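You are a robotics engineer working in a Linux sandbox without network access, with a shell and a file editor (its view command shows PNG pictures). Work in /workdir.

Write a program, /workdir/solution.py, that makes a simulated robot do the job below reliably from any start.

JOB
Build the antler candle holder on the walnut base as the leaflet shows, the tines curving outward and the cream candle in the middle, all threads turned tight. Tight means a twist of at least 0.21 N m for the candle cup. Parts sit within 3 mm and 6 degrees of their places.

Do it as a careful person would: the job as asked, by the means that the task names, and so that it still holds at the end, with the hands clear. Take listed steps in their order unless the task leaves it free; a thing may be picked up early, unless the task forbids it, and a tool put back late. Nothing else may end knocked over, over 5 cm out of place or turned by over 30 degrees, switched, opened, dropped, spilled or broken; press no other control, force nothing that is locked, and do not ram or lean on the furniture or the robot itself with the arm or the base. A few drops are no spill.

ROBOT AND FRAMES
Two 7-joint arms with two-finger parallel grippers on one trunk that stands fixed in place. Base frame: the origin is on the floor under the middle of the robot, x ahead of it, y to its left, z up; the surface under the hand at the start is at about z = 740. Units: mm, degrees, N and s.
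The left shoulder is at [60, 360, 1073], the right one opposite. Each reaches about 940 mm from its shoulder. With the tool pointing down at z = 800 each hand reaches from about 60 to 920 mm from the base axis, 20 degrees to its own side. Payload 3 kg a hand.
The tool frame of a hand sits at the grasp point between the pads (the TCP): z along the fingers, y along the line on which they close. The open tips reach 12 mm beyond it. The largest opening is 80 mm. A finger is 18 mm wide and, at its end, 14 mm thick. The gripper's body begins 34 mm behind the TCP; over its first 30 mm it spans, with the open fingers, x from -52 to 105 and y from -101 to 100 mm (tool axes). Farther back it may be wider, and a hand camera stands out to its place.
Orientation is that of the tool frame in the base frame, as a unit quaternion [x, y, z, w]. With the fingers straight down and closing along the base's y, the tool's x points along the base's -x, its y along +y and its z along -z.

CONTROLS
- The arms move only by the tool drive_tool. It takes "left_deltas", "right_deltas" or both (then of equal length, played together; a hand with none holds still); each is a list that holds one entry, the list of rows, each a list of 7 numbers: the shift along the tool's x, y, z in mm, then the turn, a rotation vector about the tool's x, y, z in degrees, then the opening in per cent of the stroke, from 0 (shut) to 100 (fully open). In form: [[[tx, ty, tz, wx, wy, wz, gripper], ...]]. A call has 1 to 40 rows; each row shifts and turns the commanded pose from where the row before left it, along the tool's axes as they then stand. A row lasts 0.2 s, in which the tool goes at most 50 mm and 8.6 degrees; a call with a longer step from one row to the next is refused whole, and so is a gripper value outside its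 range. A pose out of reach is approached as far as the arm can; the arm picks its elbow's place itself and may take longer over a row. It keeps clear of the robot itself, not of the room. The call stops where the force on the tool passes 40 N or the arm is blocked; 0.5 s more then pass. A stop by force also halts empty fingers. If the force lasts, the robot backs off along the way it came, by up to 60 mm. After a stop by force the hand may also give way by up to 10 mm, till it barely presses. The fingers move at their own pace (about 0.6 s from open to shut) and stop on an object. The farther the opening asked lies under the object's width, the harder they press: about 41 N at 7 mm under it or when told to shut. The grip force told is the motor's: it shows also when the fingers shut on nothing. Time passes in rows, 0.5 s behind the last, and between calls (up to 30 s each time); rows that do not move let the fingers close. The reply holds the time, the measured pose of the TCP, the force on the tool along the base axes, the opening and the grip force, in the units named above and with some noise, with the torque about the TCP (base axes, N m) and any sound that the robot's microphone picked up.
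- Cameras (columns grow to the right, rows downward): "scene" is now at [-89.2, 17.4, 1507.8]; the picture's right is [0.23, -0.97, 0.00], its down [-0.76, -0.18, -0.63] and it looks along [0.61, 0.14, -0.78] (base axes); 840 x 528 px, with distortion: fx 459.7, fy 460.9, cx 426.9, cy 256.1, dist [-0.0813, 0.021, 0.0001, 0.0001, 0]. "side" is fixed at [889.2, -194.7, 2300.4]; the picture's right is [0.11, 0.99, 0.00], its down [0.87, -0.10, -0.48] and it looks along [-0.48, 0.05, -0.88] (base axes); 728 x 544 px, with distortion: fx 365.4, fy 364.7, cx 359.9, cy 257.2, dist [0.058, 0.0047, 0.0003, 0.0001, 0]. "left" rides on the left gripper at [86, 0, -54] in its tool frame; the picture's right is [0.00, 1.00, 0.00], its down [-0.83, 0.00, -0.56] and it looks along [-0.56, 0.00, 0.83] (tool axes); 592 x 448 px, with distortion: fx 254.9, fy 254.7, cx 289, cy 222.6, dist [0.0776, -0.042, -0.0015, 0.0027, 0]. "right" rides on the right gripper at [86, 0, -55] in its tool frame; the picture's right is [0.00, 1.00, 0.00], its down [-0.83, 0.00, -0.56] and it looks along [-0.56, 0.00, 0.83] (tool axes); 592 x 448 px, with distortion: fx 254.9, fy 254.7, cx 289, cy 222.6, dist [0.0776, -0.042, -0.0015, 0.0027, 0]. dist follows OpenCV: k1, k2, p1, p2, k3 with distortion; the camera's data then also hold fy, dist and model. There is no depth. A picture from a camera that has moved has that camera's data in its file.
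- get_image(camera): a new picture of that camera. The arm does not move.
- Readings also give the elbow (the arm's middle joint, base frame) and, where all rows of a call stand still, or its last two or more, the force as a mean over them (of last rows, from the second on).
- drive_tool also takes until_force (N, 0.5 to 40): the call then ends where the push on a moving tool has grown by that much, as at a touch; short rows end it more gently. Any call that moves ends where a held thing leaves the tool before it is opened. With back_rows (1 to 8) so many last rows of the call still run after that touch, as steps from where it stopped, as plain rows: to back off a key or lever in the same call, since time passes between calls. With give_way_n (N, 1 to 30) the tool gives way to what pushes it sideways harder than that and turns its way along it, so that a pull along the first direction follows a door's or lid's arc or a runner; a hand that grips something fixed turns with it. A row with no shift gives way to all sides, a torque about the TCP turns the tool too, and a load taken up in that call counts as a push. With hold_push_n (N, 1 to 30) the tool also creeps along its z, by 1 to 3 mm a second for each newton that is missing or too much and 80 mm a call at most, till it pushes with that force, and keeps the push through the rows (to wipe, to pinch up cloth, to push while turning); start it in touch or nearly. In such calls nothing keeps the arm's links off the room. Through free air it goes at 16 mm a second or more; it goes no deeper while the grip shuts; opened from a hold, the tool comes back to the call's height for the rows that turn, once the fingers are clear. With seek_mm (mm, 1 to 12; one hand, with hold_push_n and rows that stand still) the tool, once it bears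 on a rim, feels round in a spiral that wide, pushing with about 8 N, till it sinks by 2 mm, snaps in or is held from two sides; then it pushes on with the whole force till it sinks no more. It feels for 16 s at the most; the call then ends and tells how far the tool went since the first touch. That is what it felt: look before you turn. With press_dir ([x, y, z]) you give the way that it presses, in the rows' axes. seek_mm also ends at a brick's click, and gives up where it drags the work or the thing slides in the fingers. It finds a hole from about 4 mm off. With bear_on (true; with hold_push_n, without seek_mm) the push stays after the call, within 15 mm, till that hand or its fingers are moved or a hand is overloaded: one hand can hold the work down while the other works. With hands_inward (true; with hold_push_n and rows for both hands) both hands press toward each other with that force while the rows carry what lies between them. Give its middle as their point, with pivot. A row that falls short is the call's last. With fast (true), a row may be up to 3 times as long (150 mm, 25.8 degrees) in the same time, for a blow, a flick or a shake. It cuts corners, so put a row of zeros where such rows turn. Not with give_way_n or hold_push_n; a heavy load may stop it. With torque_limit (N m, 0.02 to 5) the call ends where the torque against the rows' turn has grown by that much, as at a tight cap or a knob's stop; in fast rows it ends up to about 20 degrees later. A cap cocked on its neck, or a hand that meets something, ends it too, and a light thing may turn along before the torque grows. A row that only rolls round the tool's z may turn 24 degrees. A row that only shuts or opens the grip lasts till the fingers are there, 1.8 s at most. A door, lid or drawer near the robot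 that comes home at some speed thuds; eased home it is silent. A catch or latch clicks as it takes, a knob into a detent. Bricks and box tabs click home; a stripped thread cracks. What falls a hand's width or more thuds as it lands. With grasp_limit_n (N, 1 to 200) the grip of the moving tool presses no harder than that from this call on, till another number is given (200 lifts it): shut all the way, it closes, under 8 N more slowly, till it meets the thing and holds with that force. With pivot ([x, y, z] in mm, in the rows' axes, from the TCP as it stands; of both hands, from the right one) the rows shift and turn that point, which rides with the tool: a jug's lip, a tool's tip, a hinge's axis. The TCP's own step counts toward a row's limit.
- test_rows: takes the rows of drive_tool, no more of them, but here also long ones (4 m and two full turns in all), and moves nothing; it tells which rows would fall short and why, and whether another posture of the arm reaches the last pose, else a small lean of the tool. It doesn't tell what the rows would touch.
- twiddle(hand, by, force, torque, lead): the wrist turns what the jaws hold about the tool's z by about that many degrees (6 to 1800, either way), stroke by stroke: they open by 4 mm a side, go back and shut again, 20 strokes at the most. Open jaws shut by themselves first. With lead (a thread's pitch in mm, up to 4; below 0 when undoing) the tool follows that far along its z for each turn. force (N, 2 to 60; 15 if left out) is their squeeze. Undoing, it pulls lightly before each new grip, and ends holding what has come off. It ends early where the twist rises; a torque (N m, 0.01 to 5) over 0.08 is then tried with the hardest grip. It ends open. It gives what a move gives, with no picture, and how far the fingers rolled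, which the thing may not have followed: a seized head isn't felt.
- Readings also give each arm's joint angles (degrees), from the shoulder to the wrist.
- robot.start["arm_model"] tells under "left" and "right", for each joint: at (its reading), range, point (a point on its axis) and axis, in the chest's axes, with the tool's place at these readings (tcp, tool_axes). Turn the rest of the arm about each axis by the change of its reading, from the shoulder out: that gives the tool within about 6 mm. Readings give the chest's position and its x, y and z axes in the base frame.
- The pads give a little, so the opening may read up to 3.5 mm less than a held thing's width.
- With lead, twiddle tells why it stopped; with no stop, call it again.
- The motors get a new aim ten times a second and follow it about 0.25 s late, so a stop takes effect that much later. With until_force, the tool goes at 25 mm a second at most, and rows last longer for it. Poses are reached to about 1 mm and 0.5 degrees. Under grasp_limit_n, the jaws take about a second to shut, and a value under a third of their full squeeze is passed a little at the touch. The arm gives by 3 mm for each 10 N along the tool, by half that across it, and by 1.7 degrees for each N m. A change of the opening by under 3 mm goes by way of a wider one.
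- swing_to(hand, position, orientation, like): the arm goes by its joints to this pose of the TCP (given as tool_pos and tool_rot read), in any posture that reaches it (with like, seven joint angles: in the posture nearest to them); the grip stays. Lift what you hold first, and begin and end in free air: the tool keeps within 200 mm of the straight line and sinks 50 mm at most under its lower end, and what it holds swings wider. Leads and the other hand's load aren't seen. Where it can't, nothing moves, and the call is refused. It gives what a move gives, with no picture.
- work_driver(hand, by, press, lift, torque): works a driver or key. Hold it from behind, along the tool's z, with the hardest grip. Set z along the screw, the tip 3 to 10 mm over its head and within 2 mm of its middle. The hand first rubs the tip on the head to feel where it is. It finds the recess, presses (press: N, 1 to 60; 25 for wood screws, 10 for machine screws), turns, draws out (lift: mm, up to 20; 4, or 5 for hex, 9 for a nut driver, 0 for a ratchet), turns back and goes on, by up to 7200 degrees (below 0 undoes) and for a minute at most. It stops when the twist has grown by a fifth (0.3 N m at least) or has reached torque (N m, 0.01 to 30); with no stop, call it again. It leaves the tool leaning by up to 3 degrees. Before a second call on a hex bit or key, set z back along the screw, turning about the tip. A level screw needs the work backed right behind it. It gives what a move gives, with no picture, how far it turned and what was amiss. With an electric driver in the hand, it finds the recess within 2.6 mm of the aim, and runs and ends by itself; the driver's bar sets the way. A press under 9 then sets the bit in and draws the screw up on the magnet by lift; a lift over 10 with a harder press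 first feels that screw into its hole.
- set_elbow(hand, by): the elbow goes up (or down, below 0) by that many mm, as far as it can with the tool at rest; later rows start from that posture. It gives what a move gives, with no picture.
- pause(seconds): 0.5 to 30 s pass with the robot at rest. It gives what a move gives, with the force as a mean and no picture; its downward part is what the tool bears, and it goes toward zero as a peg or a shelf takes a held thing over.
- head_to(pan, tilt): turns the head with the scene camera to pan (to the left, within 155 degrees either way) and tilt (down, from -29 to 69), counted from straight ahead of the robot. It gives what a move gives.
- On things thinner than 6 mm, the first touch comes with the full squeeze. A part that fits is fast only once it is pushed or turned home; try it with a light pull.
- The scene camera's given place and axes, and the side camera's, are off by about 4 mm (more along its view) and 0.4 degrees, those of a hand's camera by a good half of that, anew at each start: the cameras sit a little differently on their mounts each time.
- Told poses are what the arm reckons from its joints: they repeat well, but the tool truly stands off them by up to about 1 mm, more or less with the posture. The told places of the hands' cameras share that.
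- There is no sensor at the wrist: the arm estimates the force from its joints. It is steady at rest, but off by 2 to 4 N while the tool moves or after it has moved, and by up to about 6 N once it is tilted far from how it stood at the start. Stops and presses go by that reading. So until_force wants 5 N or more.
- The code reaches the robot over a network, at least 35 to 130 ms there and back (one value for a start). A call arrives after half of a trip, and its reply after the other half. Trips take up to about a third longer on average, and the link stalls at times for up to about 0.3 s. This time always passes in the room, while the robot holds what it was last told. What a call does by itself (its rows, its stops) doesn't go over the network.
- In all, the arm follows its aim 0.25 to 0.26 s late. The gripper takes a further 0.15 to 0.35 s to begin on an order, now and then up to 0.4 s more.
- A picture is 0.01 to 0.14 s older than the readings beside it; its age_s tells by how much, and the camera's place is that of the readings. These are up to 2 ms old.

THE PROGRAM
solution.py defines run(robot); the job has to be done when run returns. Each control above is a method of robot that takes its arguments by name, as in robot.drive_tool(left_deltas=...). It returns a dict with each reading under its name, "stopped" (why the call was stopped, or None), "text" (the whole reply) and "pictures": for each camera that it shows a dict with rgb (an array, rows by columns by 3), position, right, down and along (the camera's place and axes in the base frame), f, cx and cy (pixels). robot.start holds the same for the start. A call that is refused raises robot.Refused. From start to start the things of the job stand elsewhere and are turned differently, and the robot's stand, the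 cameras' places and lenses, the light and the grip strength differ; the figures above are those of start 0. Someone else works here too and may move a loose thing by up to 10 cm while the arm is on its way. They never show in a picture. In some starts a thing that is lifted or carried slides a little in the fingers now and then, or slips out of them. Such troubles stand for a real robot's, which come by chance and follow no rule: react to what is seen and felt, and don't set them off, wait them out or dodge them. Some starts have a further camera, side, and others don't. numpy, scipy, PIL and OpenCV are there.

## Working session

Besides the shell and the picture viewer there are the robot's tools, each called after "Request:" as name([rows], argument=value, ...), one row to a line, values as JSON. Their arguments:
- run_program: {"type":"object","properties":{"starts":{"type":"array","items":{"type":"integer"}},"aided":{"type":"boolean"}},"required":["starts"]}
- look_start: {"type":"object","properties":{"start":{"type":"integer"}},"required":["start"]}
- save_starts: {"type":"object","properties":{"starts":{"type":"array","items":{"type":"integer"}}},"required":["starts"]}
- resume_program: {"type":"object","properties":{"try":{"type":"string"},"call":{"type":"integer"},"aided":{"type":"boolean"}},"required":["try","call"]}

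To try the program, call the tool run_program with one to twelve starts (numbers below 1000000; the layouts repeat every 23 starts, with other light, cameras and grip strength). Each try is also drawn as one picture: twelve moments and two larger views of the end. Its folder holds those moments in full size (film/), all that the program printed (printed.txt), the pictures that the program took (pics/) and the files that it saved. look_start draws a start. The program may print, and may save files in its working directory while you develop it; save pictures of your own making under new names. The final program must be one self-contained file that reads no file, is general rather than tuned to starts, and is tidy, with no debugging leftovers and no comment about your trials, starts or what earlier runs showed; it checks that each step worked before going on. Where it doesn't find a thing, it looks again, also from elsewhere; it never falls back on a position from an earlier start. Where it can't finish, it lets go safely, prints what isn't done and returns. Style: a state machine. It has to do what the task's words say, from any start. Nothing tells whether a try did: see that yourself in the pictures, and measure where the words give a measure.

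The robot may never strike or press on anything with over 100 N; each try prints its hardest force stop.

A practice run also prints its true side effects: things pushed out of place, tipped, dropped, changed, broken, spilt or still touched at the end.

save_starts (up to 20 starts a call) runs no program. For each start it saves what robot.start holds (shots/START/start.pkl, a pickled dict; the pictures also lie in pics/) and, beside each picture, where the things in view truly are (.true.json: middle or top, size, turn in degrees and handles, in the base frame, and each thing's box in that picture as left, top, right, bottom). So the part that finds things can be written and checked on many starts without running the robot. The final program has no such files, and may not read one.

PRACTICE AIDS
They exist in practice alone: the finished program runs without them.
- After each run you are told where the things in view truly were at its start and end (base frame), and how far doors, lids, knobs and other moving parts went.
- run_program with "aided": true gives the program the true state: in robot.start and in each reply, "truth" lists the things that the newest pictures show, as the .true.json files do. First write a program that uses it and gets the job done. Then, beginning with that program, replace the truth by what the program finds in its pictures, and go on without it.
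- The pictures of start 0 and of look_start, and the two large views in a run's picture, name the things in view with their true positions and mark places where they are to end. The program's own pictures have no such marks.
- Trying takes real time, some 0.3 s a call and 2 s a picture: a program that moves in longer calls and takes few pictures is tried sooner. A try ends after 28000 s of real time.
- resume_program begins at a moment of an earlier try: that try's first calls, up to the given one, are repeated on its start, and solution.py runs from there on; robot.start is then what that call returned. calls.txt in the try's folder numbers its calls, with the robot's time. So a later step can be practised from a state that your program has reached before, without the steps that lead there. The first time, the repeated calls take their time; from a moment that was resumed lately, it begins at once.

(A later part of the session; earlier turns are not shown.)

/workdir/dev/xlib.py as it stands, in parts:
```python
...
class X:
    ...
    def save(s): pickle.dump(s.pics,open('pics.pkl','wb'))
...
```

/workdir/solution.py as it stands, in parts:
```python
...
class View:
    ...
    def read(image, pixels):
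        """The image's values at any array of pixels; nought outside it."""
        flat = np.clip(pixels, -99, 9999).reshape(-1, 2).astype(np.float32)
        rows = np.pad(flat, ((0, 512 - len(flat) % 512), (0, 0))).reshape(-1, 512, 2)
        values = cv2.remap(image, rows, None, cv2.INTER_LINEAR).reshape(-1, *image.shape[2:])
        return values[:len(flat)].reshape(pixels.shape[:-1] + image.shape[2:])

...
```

Request:
run_program(starts=[165,166,167,168,169,170,171,172,173,174,175,176])

```text
start 165: the program ran to its end; ended at 1385 s after 748 calls; force stops 0; side effects: none; picture: runs/031_start165/film.png
truly, at the start (base frame, mm): walnut base middle [678.0, 142.0, 797.0], turned -90.0 degrees; knobbly antler crown middle [802.0, -1.0, 753.0], turned -63.0 degrees; antler sleeve middle [509.0, -89.0, 757.0], turned -175.0 degrees; drip pan middle [520.0, 81.0, 745.0], turned 141.0 degrees; candle middle [704.0, 343.0, 783.0], turned 93.0 degrees; antler sleeve middle [853.0, -231.0, 757.0], turned -75.0 degrees; drip pan middle [452.0, -241.0, 745.0], turned -113.0 degrees; candle middle [635.0, 339.0, 783.0], turned 93.0 degrees; antler sleeve middle [716.0, -57.0, 757.0], turned -137.0 degrees; drip pan middle [621.0, -170.0, 745.0], turned -20.0 degrees; candle middle [746.0, 487.0, 778.0], turned 45.0 degrees; antler tine middle [498.0, 197.0, 746.0], turned -73.0 degrees; antler tine middle [531.0, 167.0, 746.0], turned 90.0 degrees; antler tine middle [830.0, 326.0, 755.0], turned 133.0 degrees; antler tine middle [902.0, 417.0, 746.0], turned -7.0 degrees; candle cup middle [529.0, 275.0, 756.0], turned 80.0 degrees
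truly, at the end (base frame, mm): walnut base middle [677.0, 142.0, 797.0], turned -90.0 degrees; knobbly antler crown middle [677.0, 142.0, 793.0], turned -67.0 degrees; antler sleeve middle [678.0, 42.0, 797.0], turned 152.0 degrees; drip pan middle [677.0, 242.0, 819.0], turned 157.0 degrees; candle middle [677.0, 42.0, 870.0], turned 73.0 degrees; antler sleeve middle [677.0, 142.0, 823.0], turned -170.0 degrees; drip pan middle [678.0, 42.0, 819.0], turned 77.0 degrees; candle middle [677.0, 143.0, 896.0], turned 31.0 degrees; antler sleeve middle [676.0, 242.0, 797.0], turned 94.0 degrees; drip pan middle [677.0, 142.0, 845.0], turned 105.0 degrees; candle middle [676.0, 242.0, 870.0], turned -33.0 degrees; antler tine middle [639.0, 91.0, 809.0], turned 92.0 degrees; antler tine middle [716.0, 93.0, 809.0], turned -88.0 degrees; antler tine middle [638.0, 192.0, 809.0], turned 90.0 degrees; antler tine middle [715.0, 193.0, 809.0], turned -88.0 degrees; candle cup middle [676.0, 242.0, 833.0], turned 20.0 degrees
PICK: the crown slipped out of the fingers
PICK: the crown is not where it was
PICK: the crown slipped out of the fingers
MOUNT: the pan slipped out of the fingers
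All done.

start 166: the program ran to its end; ended at 1708 s after 881 calls; force stops 0; side effects: none; picture: runs/031_start166/film.png
truly, at the start (base frame, mm): walnut base middle [649.0, 142.0, 797.0], turned -91.0 degrees; knobbly antler crown middle [568.0, -83.0, 753.0], turned -104.0 degrees; antler sleeve middle [518.0, -9.0, 757.0], turned 40.0 degrees; drip pan middle [440.0, 157.0, 745.0], turned -153.0 degrees; candle middle [603.0, 346.0, 783.0], turned 90.0 degrees; antler sleeve middle [789.0, 126.0, 757.0], turned 71.0 degrees; drip pan middle [452.0, -222.0, 745.0], turned 57.0 degrees; candle middle [533.0, 346.0, 783.0], turned 90.0 degrees; antler sleeve middle [754.0, -176.0, 757.0], turned -169.0 degrees; drip pan middle [656.0, -126.0, 745.0], turned 57.0 degrees; candle middle [791.0, 416.0, 778.0], turned -160.0 degrees; antler tine middle [547.0, 126.0, 746.0], turned -36.0 degrees; antler tine middle [470.0, 351.0, 746.0], turned -17.0 degrees; antler tine middle [877.0, 408.0, 746.0], turned 156.0 degrees; antler tine middle [796.0, 525.0, 746.0], turned 36.0 degrees; candle cup middle [748.0, 207.0, 756.0], turned 122.0 degrees
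truly, at the end (base frame, mm): walnut base middle [649.0, 142.0, 797.0], turned -91.0 degrees; knobbly antler crown middle [650.0, 142.0, 793.0], turned 79.0 degrees; antler sleeve middle [646.0, 42.0, 797.0], turned 97.0 degrees; drip pan middle [652.0, 242.0, 819.0], turned -65.0 degrees; candle middle [647.0, 42.0, 870.0], turned -96.0 degrees; antler sleeve middle [649.0, 141.0, 823.0], turned -37.0 degrees; drip pan middle [649.0, 142.0, 845.0], turned -145.0 degrees; candle middle [649.0, 142.0, 896.0], turned -101.0 degrees; antler sleeve middle [652.0, 242.0, 797.0], turned 20.0 degrees; drip pan middle [647.0, 41.0, 819.0], turned 54.0 degrees; candle middle [652.0, 242.0, 870.0], turned 15.0 degrees; antler tine middle [687.0, 91.0, 809.0], turned -91.0 degrees; antler tine middle [689.0, 191.0, 809.0], turned -91.0 degrees; antler tine middle [609.0, 93.0, 809.0], turned 90.0 degrees; antler tine middle [612.0, 193.0, 809.0], turned 89.0 degrees; candle cup middle [652.0, 242.0, 833.0], turned -75.0 degrees
PICK: the sleeve is not where it was
MOUNT: the sleeve slipped out of the fingers
PICK: the tine slipped out of the fingers
HAND_OVER: the tine has shifted in the right hand
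All done.

start 167: the program ran to its end; ended at 1437 s after 746 calls; force stops 0; side effects: none; picture: runs/031_start167/film.png
truly, at the start (base frame, mm): walnut base middle [646.0, 130.0, 797.0], turned -97.0 degrees; knobbly antler crown middle [726.0, -145.0, 753.0], turned 122.0 degrees; antler sleeve middle [750.0, 102.0, 757.0], turned -8.0 degrees; drip pan middle [486.0, 65.0, 745.0], turned 85.0 degrees; candle middle [565.0, 445.0, 783.0], turned 77.0 degrees; antler sleeve middle [745.0, -75.0, 757.0], turned -178.0 degrees; drip pan middle [374.0, -115.0, 745.0], turned -38.0 degrees; candle middle [497.0, 460.0, 783.0], turned 77.0 degrees; antler sleeve middle [493.0, -104.0, 757.0], turned 5.0 degrees; drip pan middle [826.0, -161.0, 745.0], turned 134.0 degrees; candle middle [634.0, 430.0, 783.0], turned 77.0 degrees; antler tine middle [477.0, 269.0, 746.0], turned -108.0 degrees; antler tine middle [564.0, 133.0, 746.0], turned -171.0 degrees; antler tine middle [865.0, 390.0, 746.0], turned -42.0 degrees; antler tine middle [788.0, 482.0, 746.0], turned 21.0 degrees; candle cup middle [743.0, 323.0, 756.0], turned -132.0 degrees
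truly, at the end (base frame, mm): walnut base middle [646.0, 133.0, 797.0], turned -98.0 degrees; knobbly antler crown middle [646.0, 132.0, 793.0], turned -55.0 degrees; antler sleeve middle [633.0, 34.0, 797.0], turned -1.0 degrees; drip pan middle [633.0, 34.0, 819.0], turned -114.0 degrees; candle middle [661.0, 232.0, 870.0], turned 40.0 degrees; antler sleeve middle [647.0, 133.0, 823.0], turned 168.0 degrees; drip pan middle [660.0, 231.0, 819.0], turned -73.0 degrees; candle middle [646.0, 133.0, 896.0], turned -147.0 degrees; antler sleeve middle [660.0, 231.0, 797.0], turned -151.0 degrees; drip pan middle [647.0, 133.0, 845.0], turned -21.0 degrees; candle middle [633.0, 34.0, 870.0], turned 74.0 degrees; antler tine middle [678.0, 78.0, 809.0], turned -98.0 degrees; antler tine middle [615.0, 188.0, 809.0], turned 82.0 degrees; antler tine middle [692.0, 178.0, 809.0], turned -96.0 degrees; antler tine middle [601.0, 89.0, 809.0], turned 82.0 degrees; candle cup middle [633.0, 34.0, 833.0], turned -159.0 degrees
NUDGE: the fingers met something on the way to the tine
All done.

start 168: the program ran to its end; ended at 1222 s after 657 calls; force stops 0; side effects: none; picture: runs/031_start168/film.png
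truly, at the start (base frame, mm): walnut base middle [624.0, 167.0, 797.0], turned -90.0 degrees; knobbly antler crown middle [647.0, -24.0, 753.0], turned 164.0 degrees; antler sleeve middle [745.0, -35.0, 757.0], turned 32.0 degrees; drip pan middle [412.0, 38.0, 745.0], turned -19.0 degrees; candle middle [669.0, 420.0, 783.0], turned 90.0 degrees; antler sleeve middle [609.0, -109.0, 757.0], turned 13.0 degrees; drip pan middle [508.0, 100.0, 745.0], turned 81.0 degrees; candle middle [599.0, 420.0, 783.0], turned 90.0 degrees; antler sleeve middle [377.0, -103.0, 757.0], turned -60.0 degrees; drip pan middle [457.0, -73.0, 745.0], turned 155.0 degrees; candle middle [739.0, 420.0, 783.0], turned 90.0 degrees; antler tine middle [501.0, 248.0, 746.0], turned 167.0 degrees; antler tine middle [560.0, 503.0, 747.0], turned 47.0 degrees; antler tine middle [759.0, 298.0, 746.0], turned 154.0 degrees; antler tine middle [877.0, 463.0, 746.0], turned 166.0 degrees; candle cup middle [558.0, 349.0, 756.0], turned -132.0 degrees
truly, at the end (base frame, mm): walnut base middle [624.0, 167.0, 797.0], turned -90.0 degrees; knobbly antler crown middle [624.0, 167.0, 793.0], turned 87.0 degrees; antler sleeve middle [624.0, 267.0, 797.0], turned 76.0 degrees; drip pan middle [625.0, 267.0, 819.0], turned 145.0 degrees; candle middle [624.0, 267.0, 870.0], turned -93.0 degrees; antler sleeve middle [625.0, 67.0, 797.0], turned 9.0 degrees; drip pan middle [625.0, 67.0, 819.0], turned 80.0 degrees; candle middle [625.0, 167.0, 896.0], turned -93.0 degrees; antler sleeve middle [625.0, 167.0, 823.0], turned 173.0 degrees; drip pan middle [625.0, 167.0, 845.0], turned -41.0 degrees; candle middle [624.0, 67.0, 870.0], turned -93.0 degrees; antler tine middle [663.0, 117.0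, 809.0], turned -91.0 degrees; antler tine middle [585.0, 217.0, 809.0], turned 90.0 degrees; antler tine middle [585.0, 117.0, 809.0], turned 89.0 degrees; antler tine middle [663.0, 218.0, 809.0], turned -89.0 degrees; candle cup middle [624.0, 167.0, 859.0], turned 118.0 degrees
All done.

start 169: the program ran to its end; ended at 1318 s after 743 calls; force stops 0; side effects: none; picture: runs/031_start169/film.png
truly, at the start (base frame, mm): walnut base middle [581.0, 246.0, 797.0], turned 174.0 degrees; knobbly antler crown middle [684.0, -25.0, 753.0], turned -58.0 degrees; antler sleeve middle [557.0, -170.0, 757.0], turned -69.0 degrees; drip pan middle [651.0, -164.0, 745.0], turned 44.0 degrees; candle middle [700.0, 364.0, 783.0], turned 87.0 degrees; antler sleeve middle [853.0, -180.0, 757.0], turned -107.0 degrees; drip pan middle [578.0, -259.0, 745.0], turned -109.0 degrees; candle middle [630.0, 368.0, 783.0], turned 87.0 degrees; antler sleeve middle [814.0, 144.0, 757.0], turned -68.0 degrees; drip pan middle [821.0, -18.0, 745.0], turned 128.0 degrees; candle middle [770.0, 361.0, 783.0], turned 87.0 degrees; antler tine middle [610.0, 526.0, 746.0], turned -113.0 degrees; antler tine middle [631.0, 104.0, 746.0], turned 70.0 degrees; antler tine middle [876.0, 451.0, 746.0], turned 12.0 degrees; antler tine middle [798.0, 270.0, 746.0], turned 86.0 degrees; candle cup middle [596.0, 15.0, 756.0], turned -81.0 degrees
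truly, at the end (base frame, mm): walnut base middle [580.0, 245.0, 797.0], turned 173.0 degrees; knobbly antler crown middle [580.0, 245.0, 793.0], turned -161.0 degrees; antler sleeve middle [679.0, 233.0, 797.0], turned 164.0 degrees; drip pan middle [679.0, 232.0, 819.0], turned 158.0 degrees; candle middle [480.0, 257.0, 870.0], turned -15.0 degrees; antler sleeve middle [580.0, 244.0, 823.0], turned -114.0 degrees; drip pan middle [481.0, 257.0, 819.0], turned 157.0 degrees; candle middle [579.0, 245.0, 896.0], turned -56.0 degrees; antler sleeve middle [480.0, 257.0, 797.0], turned 166.0 degrees; drip pan middle [580.0, 245.0, 845.0], turned -50.0 degrees; candle middle [679.0, 232.0, 870.0], turned -10.0 degrees; antler tine middle [525.0, 213.0, 809.0], turned 175.0 degrees; antler tine middle [634.0, 277.0, 809.0], turned -5.0 degrees; antler tine middle [534.0, 290.0, 809.0], turned -6.0 degrees; antler tine middle [625.0, 200.0, 809.0], turned 174.0 degrees; candle cup middle [679.0, 233.0, 833.0], turned 168.0 degrees
HAND_OVER: the tine slipped out of the fingers
All done.

start 170: the program ran to its end; ended at 1039 s after 559 calls; force stops 0; side effects: none; picture: runs/031_start170/film.png
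truly, at the start (base frame, mm): walnut base middle [646.0, 104.0, 797.0], turned -89.0 degrees; knobbly antler crown middle [688.0, -108.0, 753.0], turned -13.0 degrees; antler sleeve middle [514.0, -206.0, 757.0], turned -115.0 degrees; drip pan middle [434.0, 107.0, 745.0], turned 145.0 degrees; candle middle [669.0, 370.0, 783.0], turned 90.0 degrees; antler sleeve middle [378.0, 28.0, 757.0], turned -110.0 degrees; drip pan middle [613.0, -89.0, 745.0], turned 84.0 degrees; candle middle [599.0, 370.0, 783.0], turned 90.0 degrees; antler sleeve middle [769.0, 143.0, 757.0], turned 121.0 degrees; drip pan middle [464.0, 0.0, 745.0], turned -131.0 degrees; candle middle [840.0, 495.0, 778.0], turned 30.0 degrees; antler tine middle [512.0, 411.0, 746.0], turned -155.0 degrees; antler tine middle [760.0, 226.0, 746.0], turned -61.0 degrees; antler tine middle [698.0, 439.0, 793.0], turned 0.0 degrees; antler tine middle [722.0, 500.0, 746.0], turned 17.0 degrees; candle cup middle [479.0, 288.0, 756.0], turned 29.0 degrees
truly, at the end (base frame, mm): walnut base middle [647.0, 105.0, 797.0], turned -88.0 degrees; knobbly antler crown middle [647.0, 105.0, 793.0], turned -143.0 degrees; antler sleeve middle [650.0, 5.0, 797.0], turned 87.0 degrees; drip pan middle [647.0, 105.0, 845.0], turned 177.0 degrees; candle middle [650.0, 5.0, 870.0], turned 95.0 degrees; antler sleeve middle [647.0, 104.0, 823.0], turned -121.0 degrees; drip pan middle [651.0, 5.0, 819.0], turned 54.0 degrees; candle middle [647.0, 105.0, 896.0], turned 94.0 degrees; antler sleeve middle [644.0, 204.0, 797.0], turned -33.0 degrees; drip pan middle [645.0, 204.0, 819.0], turned -146.0 degrees; candle middle [644.0, 205.0, 870.0], turned 116.0 degrees; antler tine middle [684.0, 156.0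, 809.0], turned -87.0 degrees; antler tine middle [609.0, 54.0, 809.0], turned 92.0 degrees; antler tine middle [687.0, 56.0, 809.0], turned -88.0 degrees; antler tine middle [607.0, 153.0, 809.0], turned 93.0 degrees; candle cup middle [647.0, 105.0, 859.0], turned -101.0 degrees
All done.

start 171: the program ran to its end; ended at 1285 s after 699 calls; force stops 0; side effects: none; picture: runs/031_start171/film.png
truly, at the start (base frame, mm): walnut base middle [618.0, 165.0, 797.0], turned -91.0 degrees; knobbly antler crown middle [699.0, -100.0, 753.0], turned -26.0 degrees; antler sleeve middle [567.0, -48.0, 757.0], turned -110.0 degrees; drip pan middle [614.0, -160.0, 745.0], turned -18.0 degrees; candle middle [669.0, 420.0, 783.0], turned 90.0 degrees; antler sleeve middle [715.0, -22.0, 757.0], turned 32.0 degrees; drip pan middle [475.0, -47.0, 745.0], turned 30.0 degrees; candle middle [599.0, 420.0, 783.0], turned 90.0 degrees; antler sleeve middle [718.0, 49.0, 757.0], turned 4.0 degrees; drip pan middle [499.0, 168.0, 745.0], turned 161.0 degrees; candle middle [739.0, 420.0, 783.0], turned 90.0 degrees; antler tine middle [494.0, 338.0, 746.0], turned 91.0 degrees; antler tine middle [696.0, 545.0, 746.0], turned 88.0 degrees; antler tine middle [733.0, 318.0, 746.0], turned 12.0 degrees; antler tine middle [798.0, 351.0, 746.0], turned -47.0 degrees; candle cup middle [729.0, 184.0, 756.0], turned -169.0 degrees
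truly, at the end (base frame, mm): walnut base middle [618.0, 165.0, 797.0], turned -91.0 degrees; knobbly antler crown middle [618.0, 165.0, 793.0], turned -27.0 degrees; antler sleeve middle [617.0, 65.0, 797.0], turned -140.0 degrees; drip pan middle [618.0, 164.0, 845.0], turned -138.0 degrees; candle middle [620.0, 265.0, 870.0], turned -97.0 degrees; antler sleeve middle [618.0, 164.0, 823.0], turned -145.0 degrees; drip pan middle [618.0, 65.0, 819.0], turned 12.0 degrees; candle middle [618.0, 165.0, 896.0], turned -95.0 degrees; antler sleeve middle [619.0, 265.0, 797.0], turned 21.0 degrees; drip pan middle [620.0, 265.0, 819.0], turned 142.0 degrees; candle middle [617.0, 65.0, 870.0], turned -96.0 degrees; antler tine middle [657.0, 114.0, 809.0], turned -91.0 degrees; antler tine middle [657.0, 215.0, 809.0], turned -90.0 degrees; antler tine middle [579.0, 115.0, 809.0], turned 91.0 degrees; antler tine middle [580.0, 215.0, 809.0], turned 90.0 degrees; candle cup middle [617.0, 65.0, 833.0], turned -2.0 degrees
PICK: the crown is not where it was
All done.

start 172: the program ran to its end; ended at 1467 s after 777 calls; force stops 0; side effects: none; picture: runs/031_start172/film.png
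truly, at the start (base frame, mm): walnut base middle [624.0, 217.0, 797.0], turned -90.0 degrees; knobbly antler crown middle [382.0, 50.0, 753.0], turned -160.0 degrees; antler sleeve middle [547.0, -106.0, 757.0], turned 19.0 degrees; drip pan middle [472.0, -15.0, 745.0], turned -15.0 degrees; candle middle [775.0, 376.0, 778.0], turned 19.0 degrees; antler sleeve middle [757.0, 63.0, 757.0], turned 73.0 degrees; drip pan middle [497.0, 223.0, 745.0], turned 141.0 degrees; candle middle [421.0, 431.0, 778.0], turned 9.0 degrees; antler sleeve middle [735.0, 10.0, 757.0], turned -80.0 degrees; drip pan middle [669.0, -40.0, 745.0], turned -8.0 degrees; candle middle [903.0, 528.0, 778.0], turned -152.0 degrees; antler tine middle [457.0, 545.0, 746.0], turned 86.0 degrees; antler tine middle [427.0, 338.0, 746.0], turned -9.0 degrees; antler tine middle [677.0, 620.0, 746.0], turned 74.0 degrees; antler tine middle [813.0, 603.0, 746.0], turned 32.0 degrees; candle cup middle [788.0, 320.0, 756.0], turned -32.0 degrees
truly, at the end (base frame, mm): walnut base middle [624.0, 217.0, 797.0], turned -91.0 degrees; knobbly antler crown middle [624.0, 216.0, 793.0], turned -143.0 degrees; antler sleeve middle [624.0, 117.0, 797.0], turned 37.0 degrees; drip pan middle [626.0, 317.0, 819.0], turned 9.0 degrees; candle middle [623.0, 117.0, 870.0], turned -166.0 degrees; antler sleeve middle [626.0, 317.0, 797.0], turned 29.0 degrees; drip pan middle [624.0, 217.0, 845.0], turned 171.0 degrees; candle middle [624.0, 217.0, 896.0], turned -135.0 degrees; antler sleeve middle [624.0, 217.0, 823.0], turned 92.0 degrees; drip pan middle [624.0, 116.0, 819.0], turned 156.0 degrees; candle middle [625.0, 316.0, 870.0], turned -75.0 degrees; antler tine middle [584.0, 168.0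, 809.0], turned 90.0 degrees; antler tine middle [662.0, 167.0, 809.0], turned -90.0 degrees; antler tine middle [585.0, 267.0, 809.0], turned 88.0 degrees; antler tine middle [663.0, 267.0, 809.0], turned -90.0 degrees; candle cup middle [624.0, 217.0, 859.0], turned 155.0 degrees
MOUNT: the pan slipped out of the fingers
PICK: the pan slipped out of the fingers
All done.

start 173: the program ran to its end; ended at 1349 s after 765 calls; force stops 0; side effects: none; picture: runs/031_start173/film.png
truly, at the start (base frame, mm): walnut base middle [596.0, 84.0, 797.0], turned -85.0 degrees; knobbly antler crown middle [748.0, -157.0, 753.0], turned -143.0 degrees; antler sleeve middle [401.0, 28.0, 757.0], turned 37.0 degrees; drip pan middle [456.0, 132.0, 745.0], turned 179.0 degrees; candle middle [669.0, 370.0, 783.0], turned 90.0 degrees; antler sleeve middle [692.0, 78.0, 757.0], turned 94.0 degrees; drip pan middle [752.0, -44.0, 745.0], turned -85.0 degrees; candle middle [599.0, 370.0, 783.0], turned 90.0 degrees; antler sleeve middle [494.0, 17.0, 757.0], turned 64.0 degrees; drip pan middle [615.0, -183.0, 745.0], turned -111.0 degrees; candle middle [739.0, 370.0, 783.0], turned 90.0 degrees; antler tine middle [616.0, 282.0, 746.0], turned -85.0 degrees; antler tine middle [520.0, 406.0, 746.0], turned -74.0 degrees; antler tine middle [727.0, 525.0, 746.0], turned 59.0 degrees; antler tine middle [755.0, 319.0, 746.0], turned -107.0 degrees; candle cup middle [913.0, 364.0, 756.0], turned -95.0 degrees
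truly, at the end (base frame, mm): walnut base middle [594.0, 85.0, 797.0], turned -87.0 degrees; knobbly antler crown middle [594.0, 84.0, 793.0], turned -152.0 degrees; antler sleeve middle [594.0, 84.0, 823.0], turned -156.0 degrees; drip pan middle [588.0, 184.0, 819.0], turned -7.0 degrees; candle middle [588.0, 185.0, 870.0], turned -90.0 degrees; antler sleeve middle [600.0, -15.0, 797.0], turned 99.0 degrees; drip pan middle [594.0, 84.0, 845.0], turned 159.0 degrees; candle middle [594.0, 84.0, 896.0], turned 100.0 degrees; antler sleeve middle [588.0, 184.0, 797.0], turned 83.0 degrees; drip pan middle [599.0, -15.0, 819.0], turned -152.0 degrees; candle middle [600.0, -16.0, 870.0], turned 91.0 degrees; antler tine middle [558.0, 32.0, 809.0], turned 95.0 degrees; antler tine middle [635.0, 37.0, 809.0], turned -87.0 degrees; antler tine middle [552.0, 132.0, 809.0], turned 93.0 degrees; antler tine middle [630.0, 137.0, 809.0], turned -87.0 degrees; candle cup middle [594.0, 85.0, 859.0], turned -92.0 degrees
All done.

start 174: the program ran to its end; ended at 1218 s after 657 calls; force stops 0; side effects: none; picture: runs/031_start174/film.png
truly, at the start (base frame, mm): walnut base middle [624.0, 117.0, 797.0], turned -90.0 degrees; knobbly antler crown middle [514.0, -294.0, 753.0], turned -176.0 degrees; antler sleeve middle [667.0, -193.0, 757.0], turned 51.0 degrees; drip pan middle [576.0, -96.0, 745.0], turned 114.0 degrees; candle middle [669.0, 370.0, 783.0], turned 90.0 degrees; antler sleeve middle [515.0, 61.0, 757.0], turned 179.0 degrees; drip pan middle [491.0, 133.0, 745.0], turned 44.0 degrees; candle middle [599.0, 370.0, 783.0], turned 90.0 degrees; antler sleeve middle [426.0, 22.0, 757.0], turned -73.0 degrees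; drip pan middle [858.0, -168.0, 745.0], turned -131.0 degrees; candle middle [853.0, 370.0, 778.0], turned -42.0 degrees; antler tine middle [482.0, 253.0, 746.0], turned 72.0 degrees; antler tine middle [432.0, 402.0, 746.0], turned 159.0 degrees; antler tine middle [744.0, 310.0, 746.0], turned 49.0 degrees; antler tine middle [774.0, 495.0, 746.0], turned 42.0 degrees; candle cup middle [620.0, 502.0, 756.0], turned 46.0 degrees
truly, at the end (base frame, mm): walnut base middle [624.0, 116.0, 797.0], turned -90.0 degrees; knobbly antler crown middle [623.0, 116.0, 793.0], turned 96.0 degrees; antler sleeve middle [623.0, 117.0, 823.0], turned 93.0 degrees; drip pan middle [623.0, 17.0, 819.0], turned -80.0 degrees; candle middle [623.0, 16.0, 870.0], turned 94.0 degrees; antler sleeve middle [623.0, 17.0, 797.0], turned -169.0 degrees; drip pan middle [623.0, 217.0, 819.0], turned 28.0 degrees; candle middle [624.0, 116.0, 896.0], turned 93.0 degrees; antler sleeve middle [624.0, 216.0, 797.0], turned 63.0 degrees; drip pan middle [623.0, 116.0, 845.0], turned 95.0 degrees; candle middle [624.0, 216.0, 870.0], turned 47.0 degrees; antler tine middle [662.0, 67.0, 809.0], turned -89.0 degrees; antler tine middle [584.0, 66.0, 809.0], turned 90.0 degrees; antler tine middle [662.0, 167.0, 809.0], turned -89.0 degrees; antler tine middle [585.0, 166.0, 809.0], turned 91.0 degrees; candle cup middle [624.0, 116.0, 859.0], turned -62.0 degrees
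All done.

start 175: the program ran to its end; ended at 1591 s after 905 calls; force stops 0; side effects: none; picture: runs/031_start175/film.png
truly, at the start (base frame, mm): walnut base middle [648.0, 106.0, 797.0], turned -89.0 degrees; knobbly antler crown middle [803.0, -203.0, 753.0], turned -106.0 degrees; antler sleeve middle [520.0, -212.0, 757.0], turned 114.0 degrees; drip pan middle [695.0, -94.0, 745.0], turned -35.0 degrees; candle middle [669.0, 370.0, 783.0], turned 90.0 degrees; antler sleeve middle [468.0, 49.0, 757.0], turned 123.0 degrees; drip pan middle [597.0, -139.0, 745.0], turned 21.0 degrees; candle middle [541.0, 247.0, 778.0], turned 125.0 degrees; antler sleeve middle [546.0, 39.0, 757.0], turned -30.0 degrees; drip pan middle [505.0, -146.0, 745.0], turned -88.0 degrees; candle middle [788.0, 506.0, 778.0], turned -84.0 degrees; antler tine middle [479.0, 454.0, 746.0], turned 74.0 degrees; antler tine middle [474.0, 118.0, 746.0], turned -102.0 degrees; antler tine middle [703.0, 529.0, 746.0], turned -90.0 degrees; antler tine middle [815.0, 422.0, 746.0], turned 174.0 degrees; candle cup middle [740.0, 294.0, 756.0], turned -160.0 degrees
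truly, at the end (base frame, mm): walnut base middle [647.0, 105.0, 797.0], turned -90.0 degrees; knobbly antler crown middle [648.0, 105.0, 793.0], turned 95.0 degrees; antler sleeve middle [647.0, 5.0, 797.0], turned -174.0 degrees; drip pan middle [647.0, 205.0, 819.0], turned 74.0 degrees; candle middle [647.0, 5.0, 870.0], turned 95.0 degrees; antler sleeve middle [646.0, 205.0, 797.0], turned 137.0 degrees; drip pan middle [647.0, 5.0, 819.0], turned 19.0 degrees; candle middle [647.0, 105.0, 896.0], turned -58.0 degrees; antler sleeve middle [647.0, 105.0, 823.0], turned 10.0 degrees; drip pan middle [647.0, 105.0, 845.0], turned -50.0 degrees; candle middle [647.0, 205.0, 870.0], turned -21.0 degrees; antler tine middle [609.0, 54.0, 809.0], turned 92.0 degrees; antler tine middle [686.0, 55.0, 809.0], turned -88.0 degrees; antler tine middle [608.0, 155.0, 809.0], turned 91.0 degrees; antler tine middle [686.0, 156.0, 809.0], turned -90.0 degrees; candle cup middle [647.0, 205.0, 833.0], turned 179.0 degrees
PICK: the crown slipped out of the fingers
MOUNT: the sleeve slipped out of the fingers
MOUNT: the pan slipped out of the fingers
All done.

start 176: the program ran to its end; ended at 1314 s after 774 calls; force stops 0; side effects: none; picture: runs/031_start176/film.png
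truly, at the start (base frame, mm): walnut base middle [499.0, 158.0, 797.0], turned 2.0 degrees; knobbly antler crown middle [708.0, 3.0, 753.0], turned 59.0 degrees; antler sleeve middle [498.0, 35.0, 757.0], turned -112.0 degrees; drip pan middle [471.0, -181.0, 745.0], turned 90.0 degrees; candle middle [669.0, 370.0, 783.0], turned 90.0 degrees; antler sleeve middle [711.0, -163.0, 757.0], turned 62.0 degrees; drip pan middle [616.0, -29.0, 745.0], turned 112.0 degrees; candle middle [599.0, 370.0, 783.0], turned 90.0 degrees; antler sleeve middle [488.0, -35.0, 757.0], turned -9.0 degrees; drip pan middle [901.0, -147.0, 745.0], turned 72.0 degrees; candle middle [874.0, 407.0, 778.0], turned -146.0 degrees; antler tine middle [441.0, 283.0, 746.0], turned -136.0 degrees; antler tine middle [579.0, 494.0, 746.0], turned 74.0 degrees; antler tine middle [752.0, 255.0, 746.0], turned 158.0 degrees; antler tine middle [777.0, 470.0, 746.0], turned 61.0 degrees; candle cup middle [698.0, 160.0, 756.0], turned 27.0 degrees
truly, at the end (base frame, mm): walnut base middle [497.0, 157.0, 797.0], turned 1.0 degrees; knobbly antler crown middle [498.0, 157.0, 793.0], turned -42.0 degrees; antler sleeve middle [597.0, 158.0, 797.0], turned 45.0 degrees; drip pan middle [397.0, 156.0, 819.0], turned -5.0 degrees; candle middle [397.0, 156.0, 870.0], turned -4.0 degrees; antler sleeve middle [498.0, 157.0, 823.0], turned -16.0 degrees; drip pan middle [598.0, 158.0, 819.0], turned 22.0 degrees; candle middle [497.0, 157.0, 896.0], turned -4.0 degrees; antler sleeve middle [398.0, 156.0, 797.0], turned -144.0 degrees; drip pan middle [498.0, 157.0, 845.0], turned -16.0 degrees; candle middle [597.0, 158.0, 870.0], turned 171.0 degrees; antler tine middle [447.0, 195.0,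 809.0], turned 1.0 degrees; antler tine middle [549.0, 118.0, 809.0], turned -177.0 degrees; antler tine middle [448.0, 118.0, 809.0], turned -179.0 degrees; antler tine middle [546.0, 196.0, 809.0], turned 2.0 degrees; candle cup middle [397.0, 156.0, 833.0], turned -125.0 degrees
All done.
```

```bash
cd /workdir; ls runs/031_start165 runs/031_start165/film | head -40; head -c 1500 runs/031_start165/calls.txt
```

```text
runs/031_start165:
calls.txt
film
film.png
pics
printed.txt
solution.py

runs/031_start165/film:
00_0s.png
01_60s.png
02_103s.png
03_170s.png
04_236s.png
05_331s.png
06_460s.png
07_630s.png
08_821s.png
09_1021s.png
10_1196s.png
11_1385s.png
1 0.1 s get_image
2 3.1 s drive_tool
3 3.2 s get_image
4 3.3 s get_image
5 5.8 s drive_tool
6 5.9 s get_image
7 6.0 s get_image
8 8.4 s drive_tool
9 8.5 s get_image
10 8.7 s get_image
11 12.1 s drive_tool
12 12.2 s get_image
13 12.3 s get_image
14 14.8 s drive_tool
15 14.9 s get_image
16 39.9 s swing_to
17 41.1 s drive_tool
18 46.6 s swing_to
19 46.7 s get_image
20 48.2 s drive_tool
21 50.6 s drive_tool
22 52.4 s drive_tool
23 54.8 s drive_tool
24 56.2 s drive_tool
25 60.5 s swing_to
26 62.1 s drive_tool
27 64.1 s swing_to
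28 65.3 s drive_tool
29 68.1 s swing_to
30 68.2 s get_image
31 68.4 s get_image
32 71.6 s drive_tool
33 71.7 s get_image
34 71.8 s get_image
35 74.2 s drive_tool
36 74.3 s get_image
37 74.5 s get_image
38 77.9 s drive_tool
39 78.0 s get_image
40 78.2 s get_image
41 80.6 s drive_tool
42 80.7 s get_image
43 88.7 s swing_to
44 90.0 s drive_tool
45 93.1 s swing_to
46 93.2 s get_image
47 98.1 s swing_to
48 100.7 s swing_to
49 103.3 s swing_to
50 105.3 s drive_tool
51 105.4 s get_image
52 105.5 s get_image
53 108.8 s drive_tool
54 108.9 s get_image
55 109.0 s get_image
56 111.4 s drive_tool
57 111.5 s get_image
58 111.6 s get_image
59 115.1 s drive_tool
60 115.2 s get_image
61 115.3 s get_image
62 117.8 s drive_tool
63 117.9 s get_image
64 124.8 s swing_to
65 126.0 s drive_tool
66 128.8 s swing_to
67 128.9 s get_image
68 130.4 s drive_tool
69 132.8 s drive_tool
70 134.6 s drive_tool
71 136.7 s drive_tool
72 137.9 s drive_tool
73 140.6 s drive_tool
74 144.6 s swin
```

View /workdir/runs/031_start166/film.png

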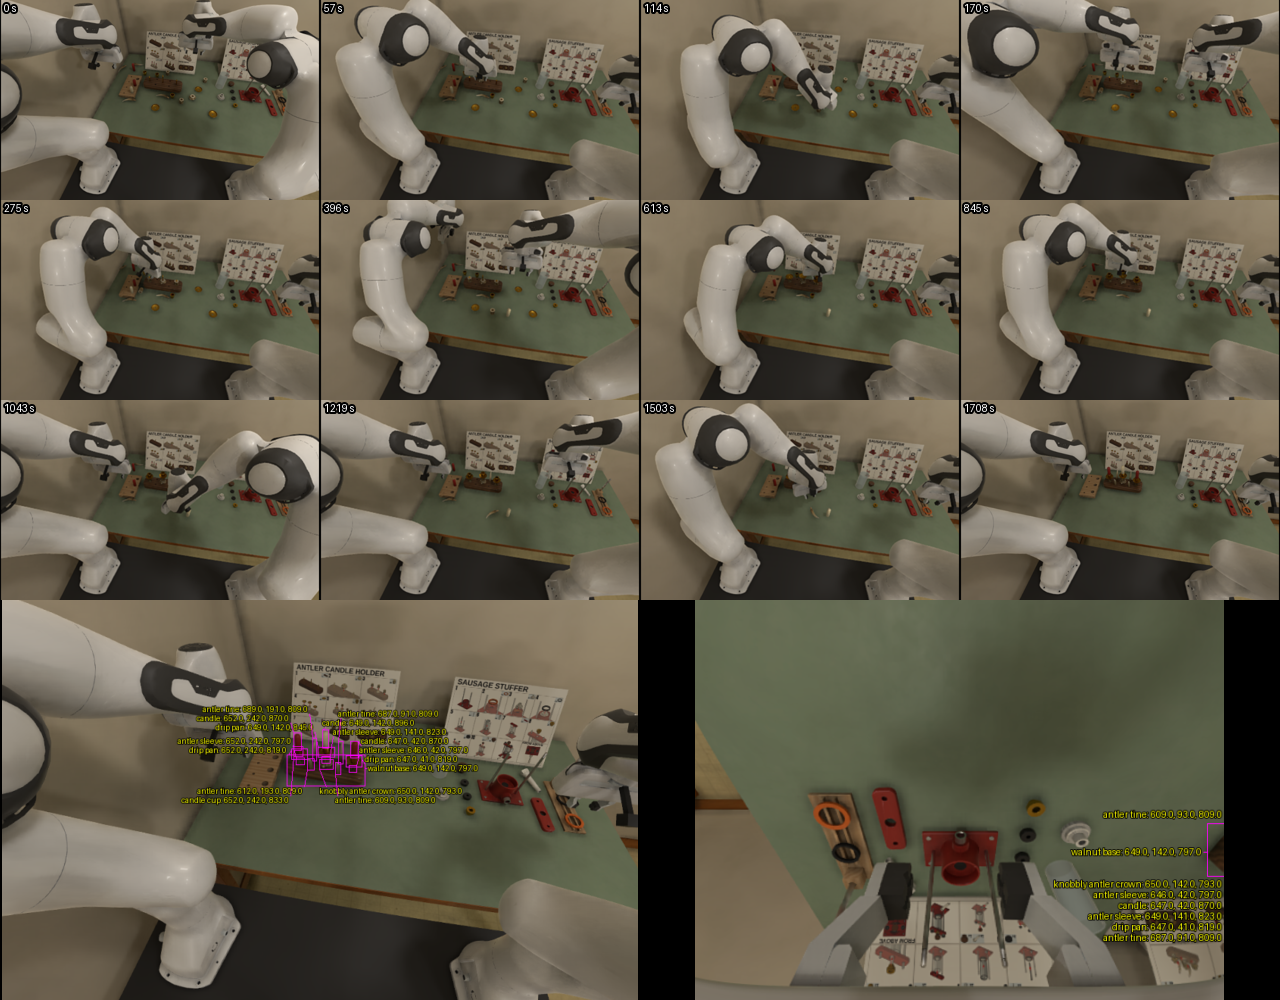

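```bash
cd /workdir; python - <<'E'
import glob
from PIL import Image, ImageDraw
sheet=Image.new('RGB',(4*400,3*400))
for i,s in enumerate(range(165,177)):
    fs=sorted(glob.glob(f'runs/031_start{s}/pics/*left*.png'), key=lambda f:int(f.split('/')[-1].split('_')[0]))
    print(s,fs[-2:])
    import json,numpy as np
    im=Image.open(fs[-1]).convert('RGB')
    c=im.resize((400,303))
    sheet.paste(c,(i%4*400,i//4*400))
    ImageDraw.Draw(sheet).text((i%4*400+3,i//4*400+3),str(s),fill='yellow')
sheet.save('v/a.png')
E
```

```text
165 ['runs/031_start165/pics/802_left.png', 'runs/031_start165/pics/805_left.png']
166 ['runs/031_start166/pics/938_left.png', 'runs/031_start166/pics/941_left.png']
167 ['runs/031_start167/pics/798_left.png', 'runs/031_start167/pics/802_left.png']
168 ['runs/031_start168/pics/710_left.png', 'runs/031_start168/pics/713_left.png']
169 ['runs/031_start169/pics/796_left.png', 'runs/031_start169/pics/800_left.png']
170 ['runs/031_start170/pics/608_left.png', 'runs/031_start170/pics/611_left.png']
171 ['runs/031_start171/pics/749_left.png', 'runs/031_start171/pics/752_left.png']
172 ['runs/031_start172/pics/830_left.png', 'runs/031_start172/pics/833_left.png']
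173 ['runs/031_start173/pics/820_left.png', 'runs/031_start173/pics/823_left.png']
174 ['runs/031_start174/pics/710_left.png', 'runs/031_start174/pics/713_left.png']
175 ['runs/031_start175/pics/961_left.png', 'runs/031_start175/pics/965_left.png']
176 ['runs/031_start176/pics/829_left.png', 'runs/031_start176/pics/832_left.png']
```

View /workdir/v/a.png

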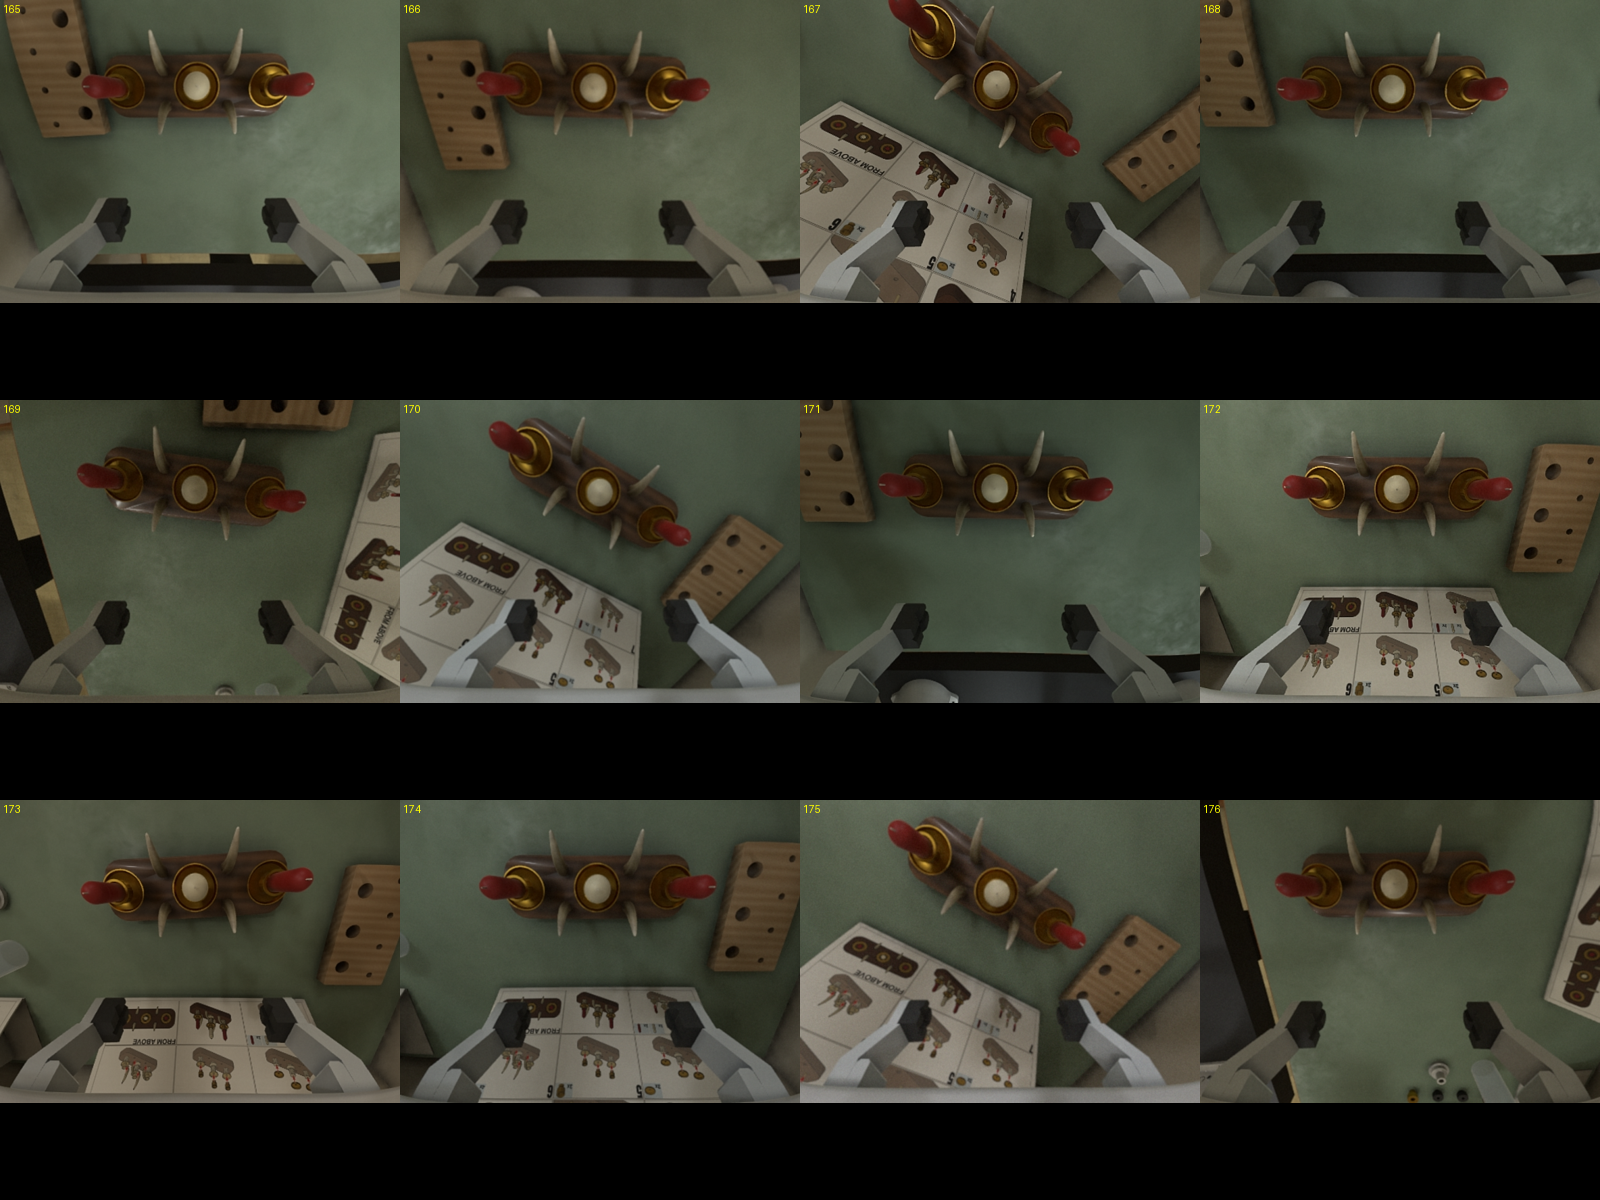

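```bash
cd /workdir; cmp solution.py runs/031_start165/solution.py && echo same; grep -n -i -E "open\(|\.save|imwrite|pickle|truth|debug|TODO|trial|layout|start [0-9]|earlier run|import " solution.py; echo; grep -n "print(" solution.py; echo; grep -n "#" solution.py | cut -c1-170; sed -n 1,30p solution.py; grep -n "TWIST" solution.py
```

```text
same
10:import enum
11:import functools
12:import itertools
13:from dataclasses import dataclass
14:from typing import NamedTuple
16:import cv2
17:import numpy as np
18:from numpy.linalg import inv, norm
19:from scipy import ndimage
20:from scipy.optimize import least_squares
21:from scipy.spatial import ConvexHull, cKDTree
22:from scipy.spatial.transform import Rotation
2278:                self.reopen(tine, askew if confidence > 0.45 else 0.0)
2283:    def reopen(self, tine, askew):

1178:    def footprint(self, things, margin):
1201:            allowed = self.footprint(self.of_kind(support), 0) if support else self.usable
1203:            allowed = allowed & ~self.footprint([t for t in self.things if t.kind not in bearers], 0)
1244:        strange = self.usable & ~self.green & ~self.footprint(self.things, 8)
1739:                print(f"{state.name}: {trouble}")
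2285:        print(f"REVIEW: a tine is not as it was set; it seems turned by {askew:.0f} degrees")
2335:        print("Not done: " + ", ".join(seat.kind.name for seat in self.seats) if self.seats else "All done.")

24:# ----------------------------------------------------------------------------- geometry
121:# ----------------------------------------------------------------------------- the parts
145:# Along the tine from its shoulder to its tip: outward, up, radius.
252:# ----------------------------------------------------------------------------- pictures
260:# Edges of a finger that its camera sees: two ends and the way to the brighter side.
264:# Ranges of log(R/G) and log(B/G), counted from the colour of the table.
365:# ----------------------------------------------------------------------------- fitting
556:# ----------------------------------------------------------------------------- the arms
566:# Boxes round the hand in the tool frame. A finger's are counted from its pad.
1043:# ----------------------------------------------------------------------------- the table
1305:# ----------------------------------------------------------------------------- planning
1314:# The tilts at which a part comes to rest, from how far off it settles there, and what that costs.
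1672:# ----------------------------------------------------------------------------- the job
1675:# How much less sure a find may be once the whole table has been searched in vain.
1678:# By how many degrees a tine may seem turned when it has just been set, and later from above.
1680:# Where the hole may be, along and across the jaws, when a part lands on its rim.
1682:# How far the peg of a tine that is held by its tip hangs beside the middle of the jaws.
1753:    # ------------------------------------------------------------------------- moving
1808:    # ------------------------------------------------------------------------- looking
1925:    # ------------------------------------------------------------------------- choosing
2025:    # ------------------------------------------------------------------------- the states
"""Builds the antler candle holder on the walnut base, in the leaflet's order.

The left arm assembles. The right arm brings parts that are out of the left arm's reach and
hands it the tines, which lie flat and have to be stood up. Everything is found with the two
hand cameras by fitting simple models of the parts to the pictures. The state machine is the
class Job at the end of the file.

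Units are mm, degrees and N. A pose is a 4 x 4 matrix.
"""
import enum
import functools
import itertools
from dataclasses import dataclass
from typing import NamedTuple

import cv2
import numpy as np
from numpy.linalg import inv, norm
from scipy import ndimage
from scipy.optimize import least_squares
from scipy.spatial import ConvexHull, cKDTree
from scipy.spatial.transform import Rotation

# ----------------------------------------------------------------------------- geometry

X, Y, Z = np.eye(3)
TABLE = 740.0


def shift(offset):
1686:FULL_TWIST, LEAST_TWIST = 0.45, 0.3
2244:                if arm.tighten(cup.width, FULL_TWIST) or arm.tighten(cup.width, LEAST_TWIST):
```

```bash
cd /workdir; python - <<'E'
import ast,re,collections
s=open('solution.py').read();t=ast.parse(s)
names=collections.Counter(re.findall(r'[A-Za-z_][A-Za-z_0-9]*',s))
for n in ast.walk(t):
    if isinstance(n,(ast.FunctionDef,ast.ClassDef)) and names[n.name]==1 and names[n.name.upper()]==0: print('unused def',n.name)
for n in t.body:
    if isinstance(n,ast.Assign):
        for x in ast.walk(n):
            if isinstance(x,ast.Name) and isinstance(x.ctx,ast.Store) and names[x.id]==1: print('unused const',x.id)
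E
sed -n '/def tighten/,/^    def /p' solution.py; sed -n 2296,2345p solution.py
```

```text
    def tighten(self, width, torque):
        """Grips a nut hard, bears down, turns slowly and lets go; tells whether the twist got this high."""
        opening = self.opening
        self.jaws(0.0, grasp_limit_n=200)
        self.expect_width(width, opening)
        self.press(6.0)
        stopped = self.roll_by(26, pace=1.0, torque_limit=torque)
        self.jaws(opening)
        return "torque" in (stopped or "")

    def jaws(self, opening, **options):
        self.mounting = Mounting(tine.pose, take.hold, take.width, askew)

    def regrip(self):
        """Takes hold again of a part that may be in its seat, and turns it as the leaflet shows."""
        arm, kind, mounting = self.left, self.seats[0].kind, self.mounting
        self.attempts_left -= 3
        mounting.doubts += 1
        askew = turn(mounting.askew * Z)
        self.park(self.right)
        self.travel(arm, self.target @ askew @ mounting.hold @ shift(-70 * Z), mounting.opening)
        if kind is CROWN:
            return State.CHECK
        self.find_base(arm.look(), self.world.base.heart, [Thing(kind, mounting.place)])
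        goal = self.target @ askew @ mounting.hold
        arm.settle(goal @ shift(-45 * Z))
        if arm.feel(origin(goal - arm.pose)) > 4:
            raise Setback("the fingers met something at the seat")
        arm.grip(Thing(kind, self.target @ askew), mounting.width)
        mounting.askew, mounting.doubts, mounting.felt_again = 0.0, 0, True
        if kind is CUP:
            return State.SCREW
        arm.go(self.target @ mounting.hold)
        return State.PRESS

    def recover(self):
        """Gets the hands clear and empty after a setback; the table is then looked over afresh."""
        if self.attempts_left < -3:
            return State.FINISH
        self.views = []
        for arm in sorted((self.left, self.right), key=lambda arm: arm.way_out is None):
            if arm.way_out is not None:
                arm.go(shift(arm.way_out - origin(arm.aim)) @ arm.aim)
            here, above = (self.obstacles(arm).gap(shift(up * Z) @ arm.aim, arm.width, True) for up in (0, 45))
            if above > here + 1:
                arm.go(shift(45 * Z) @ arm.aim)
        return State.SET_DOWN if self.left.held or self.right.held else State.CHOOSE

    def finish(self):
        """Tells what is not done, lowers what is still held and takes the hands clear."""
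        print("Not done: " + ", ".join(seat.kind.name for seat in self.seats) if self.seats else "All done.")
        for arm in (self.right, self.left):
            if arm.held:
                arm.feel((TABLE - arm.pose[2, 3]) * Z)
                arm.let_go(min(OPEN, arm.width + 20))
        self.park_both()
        return State.END


def run(robot):
    Job(robot).run()
```

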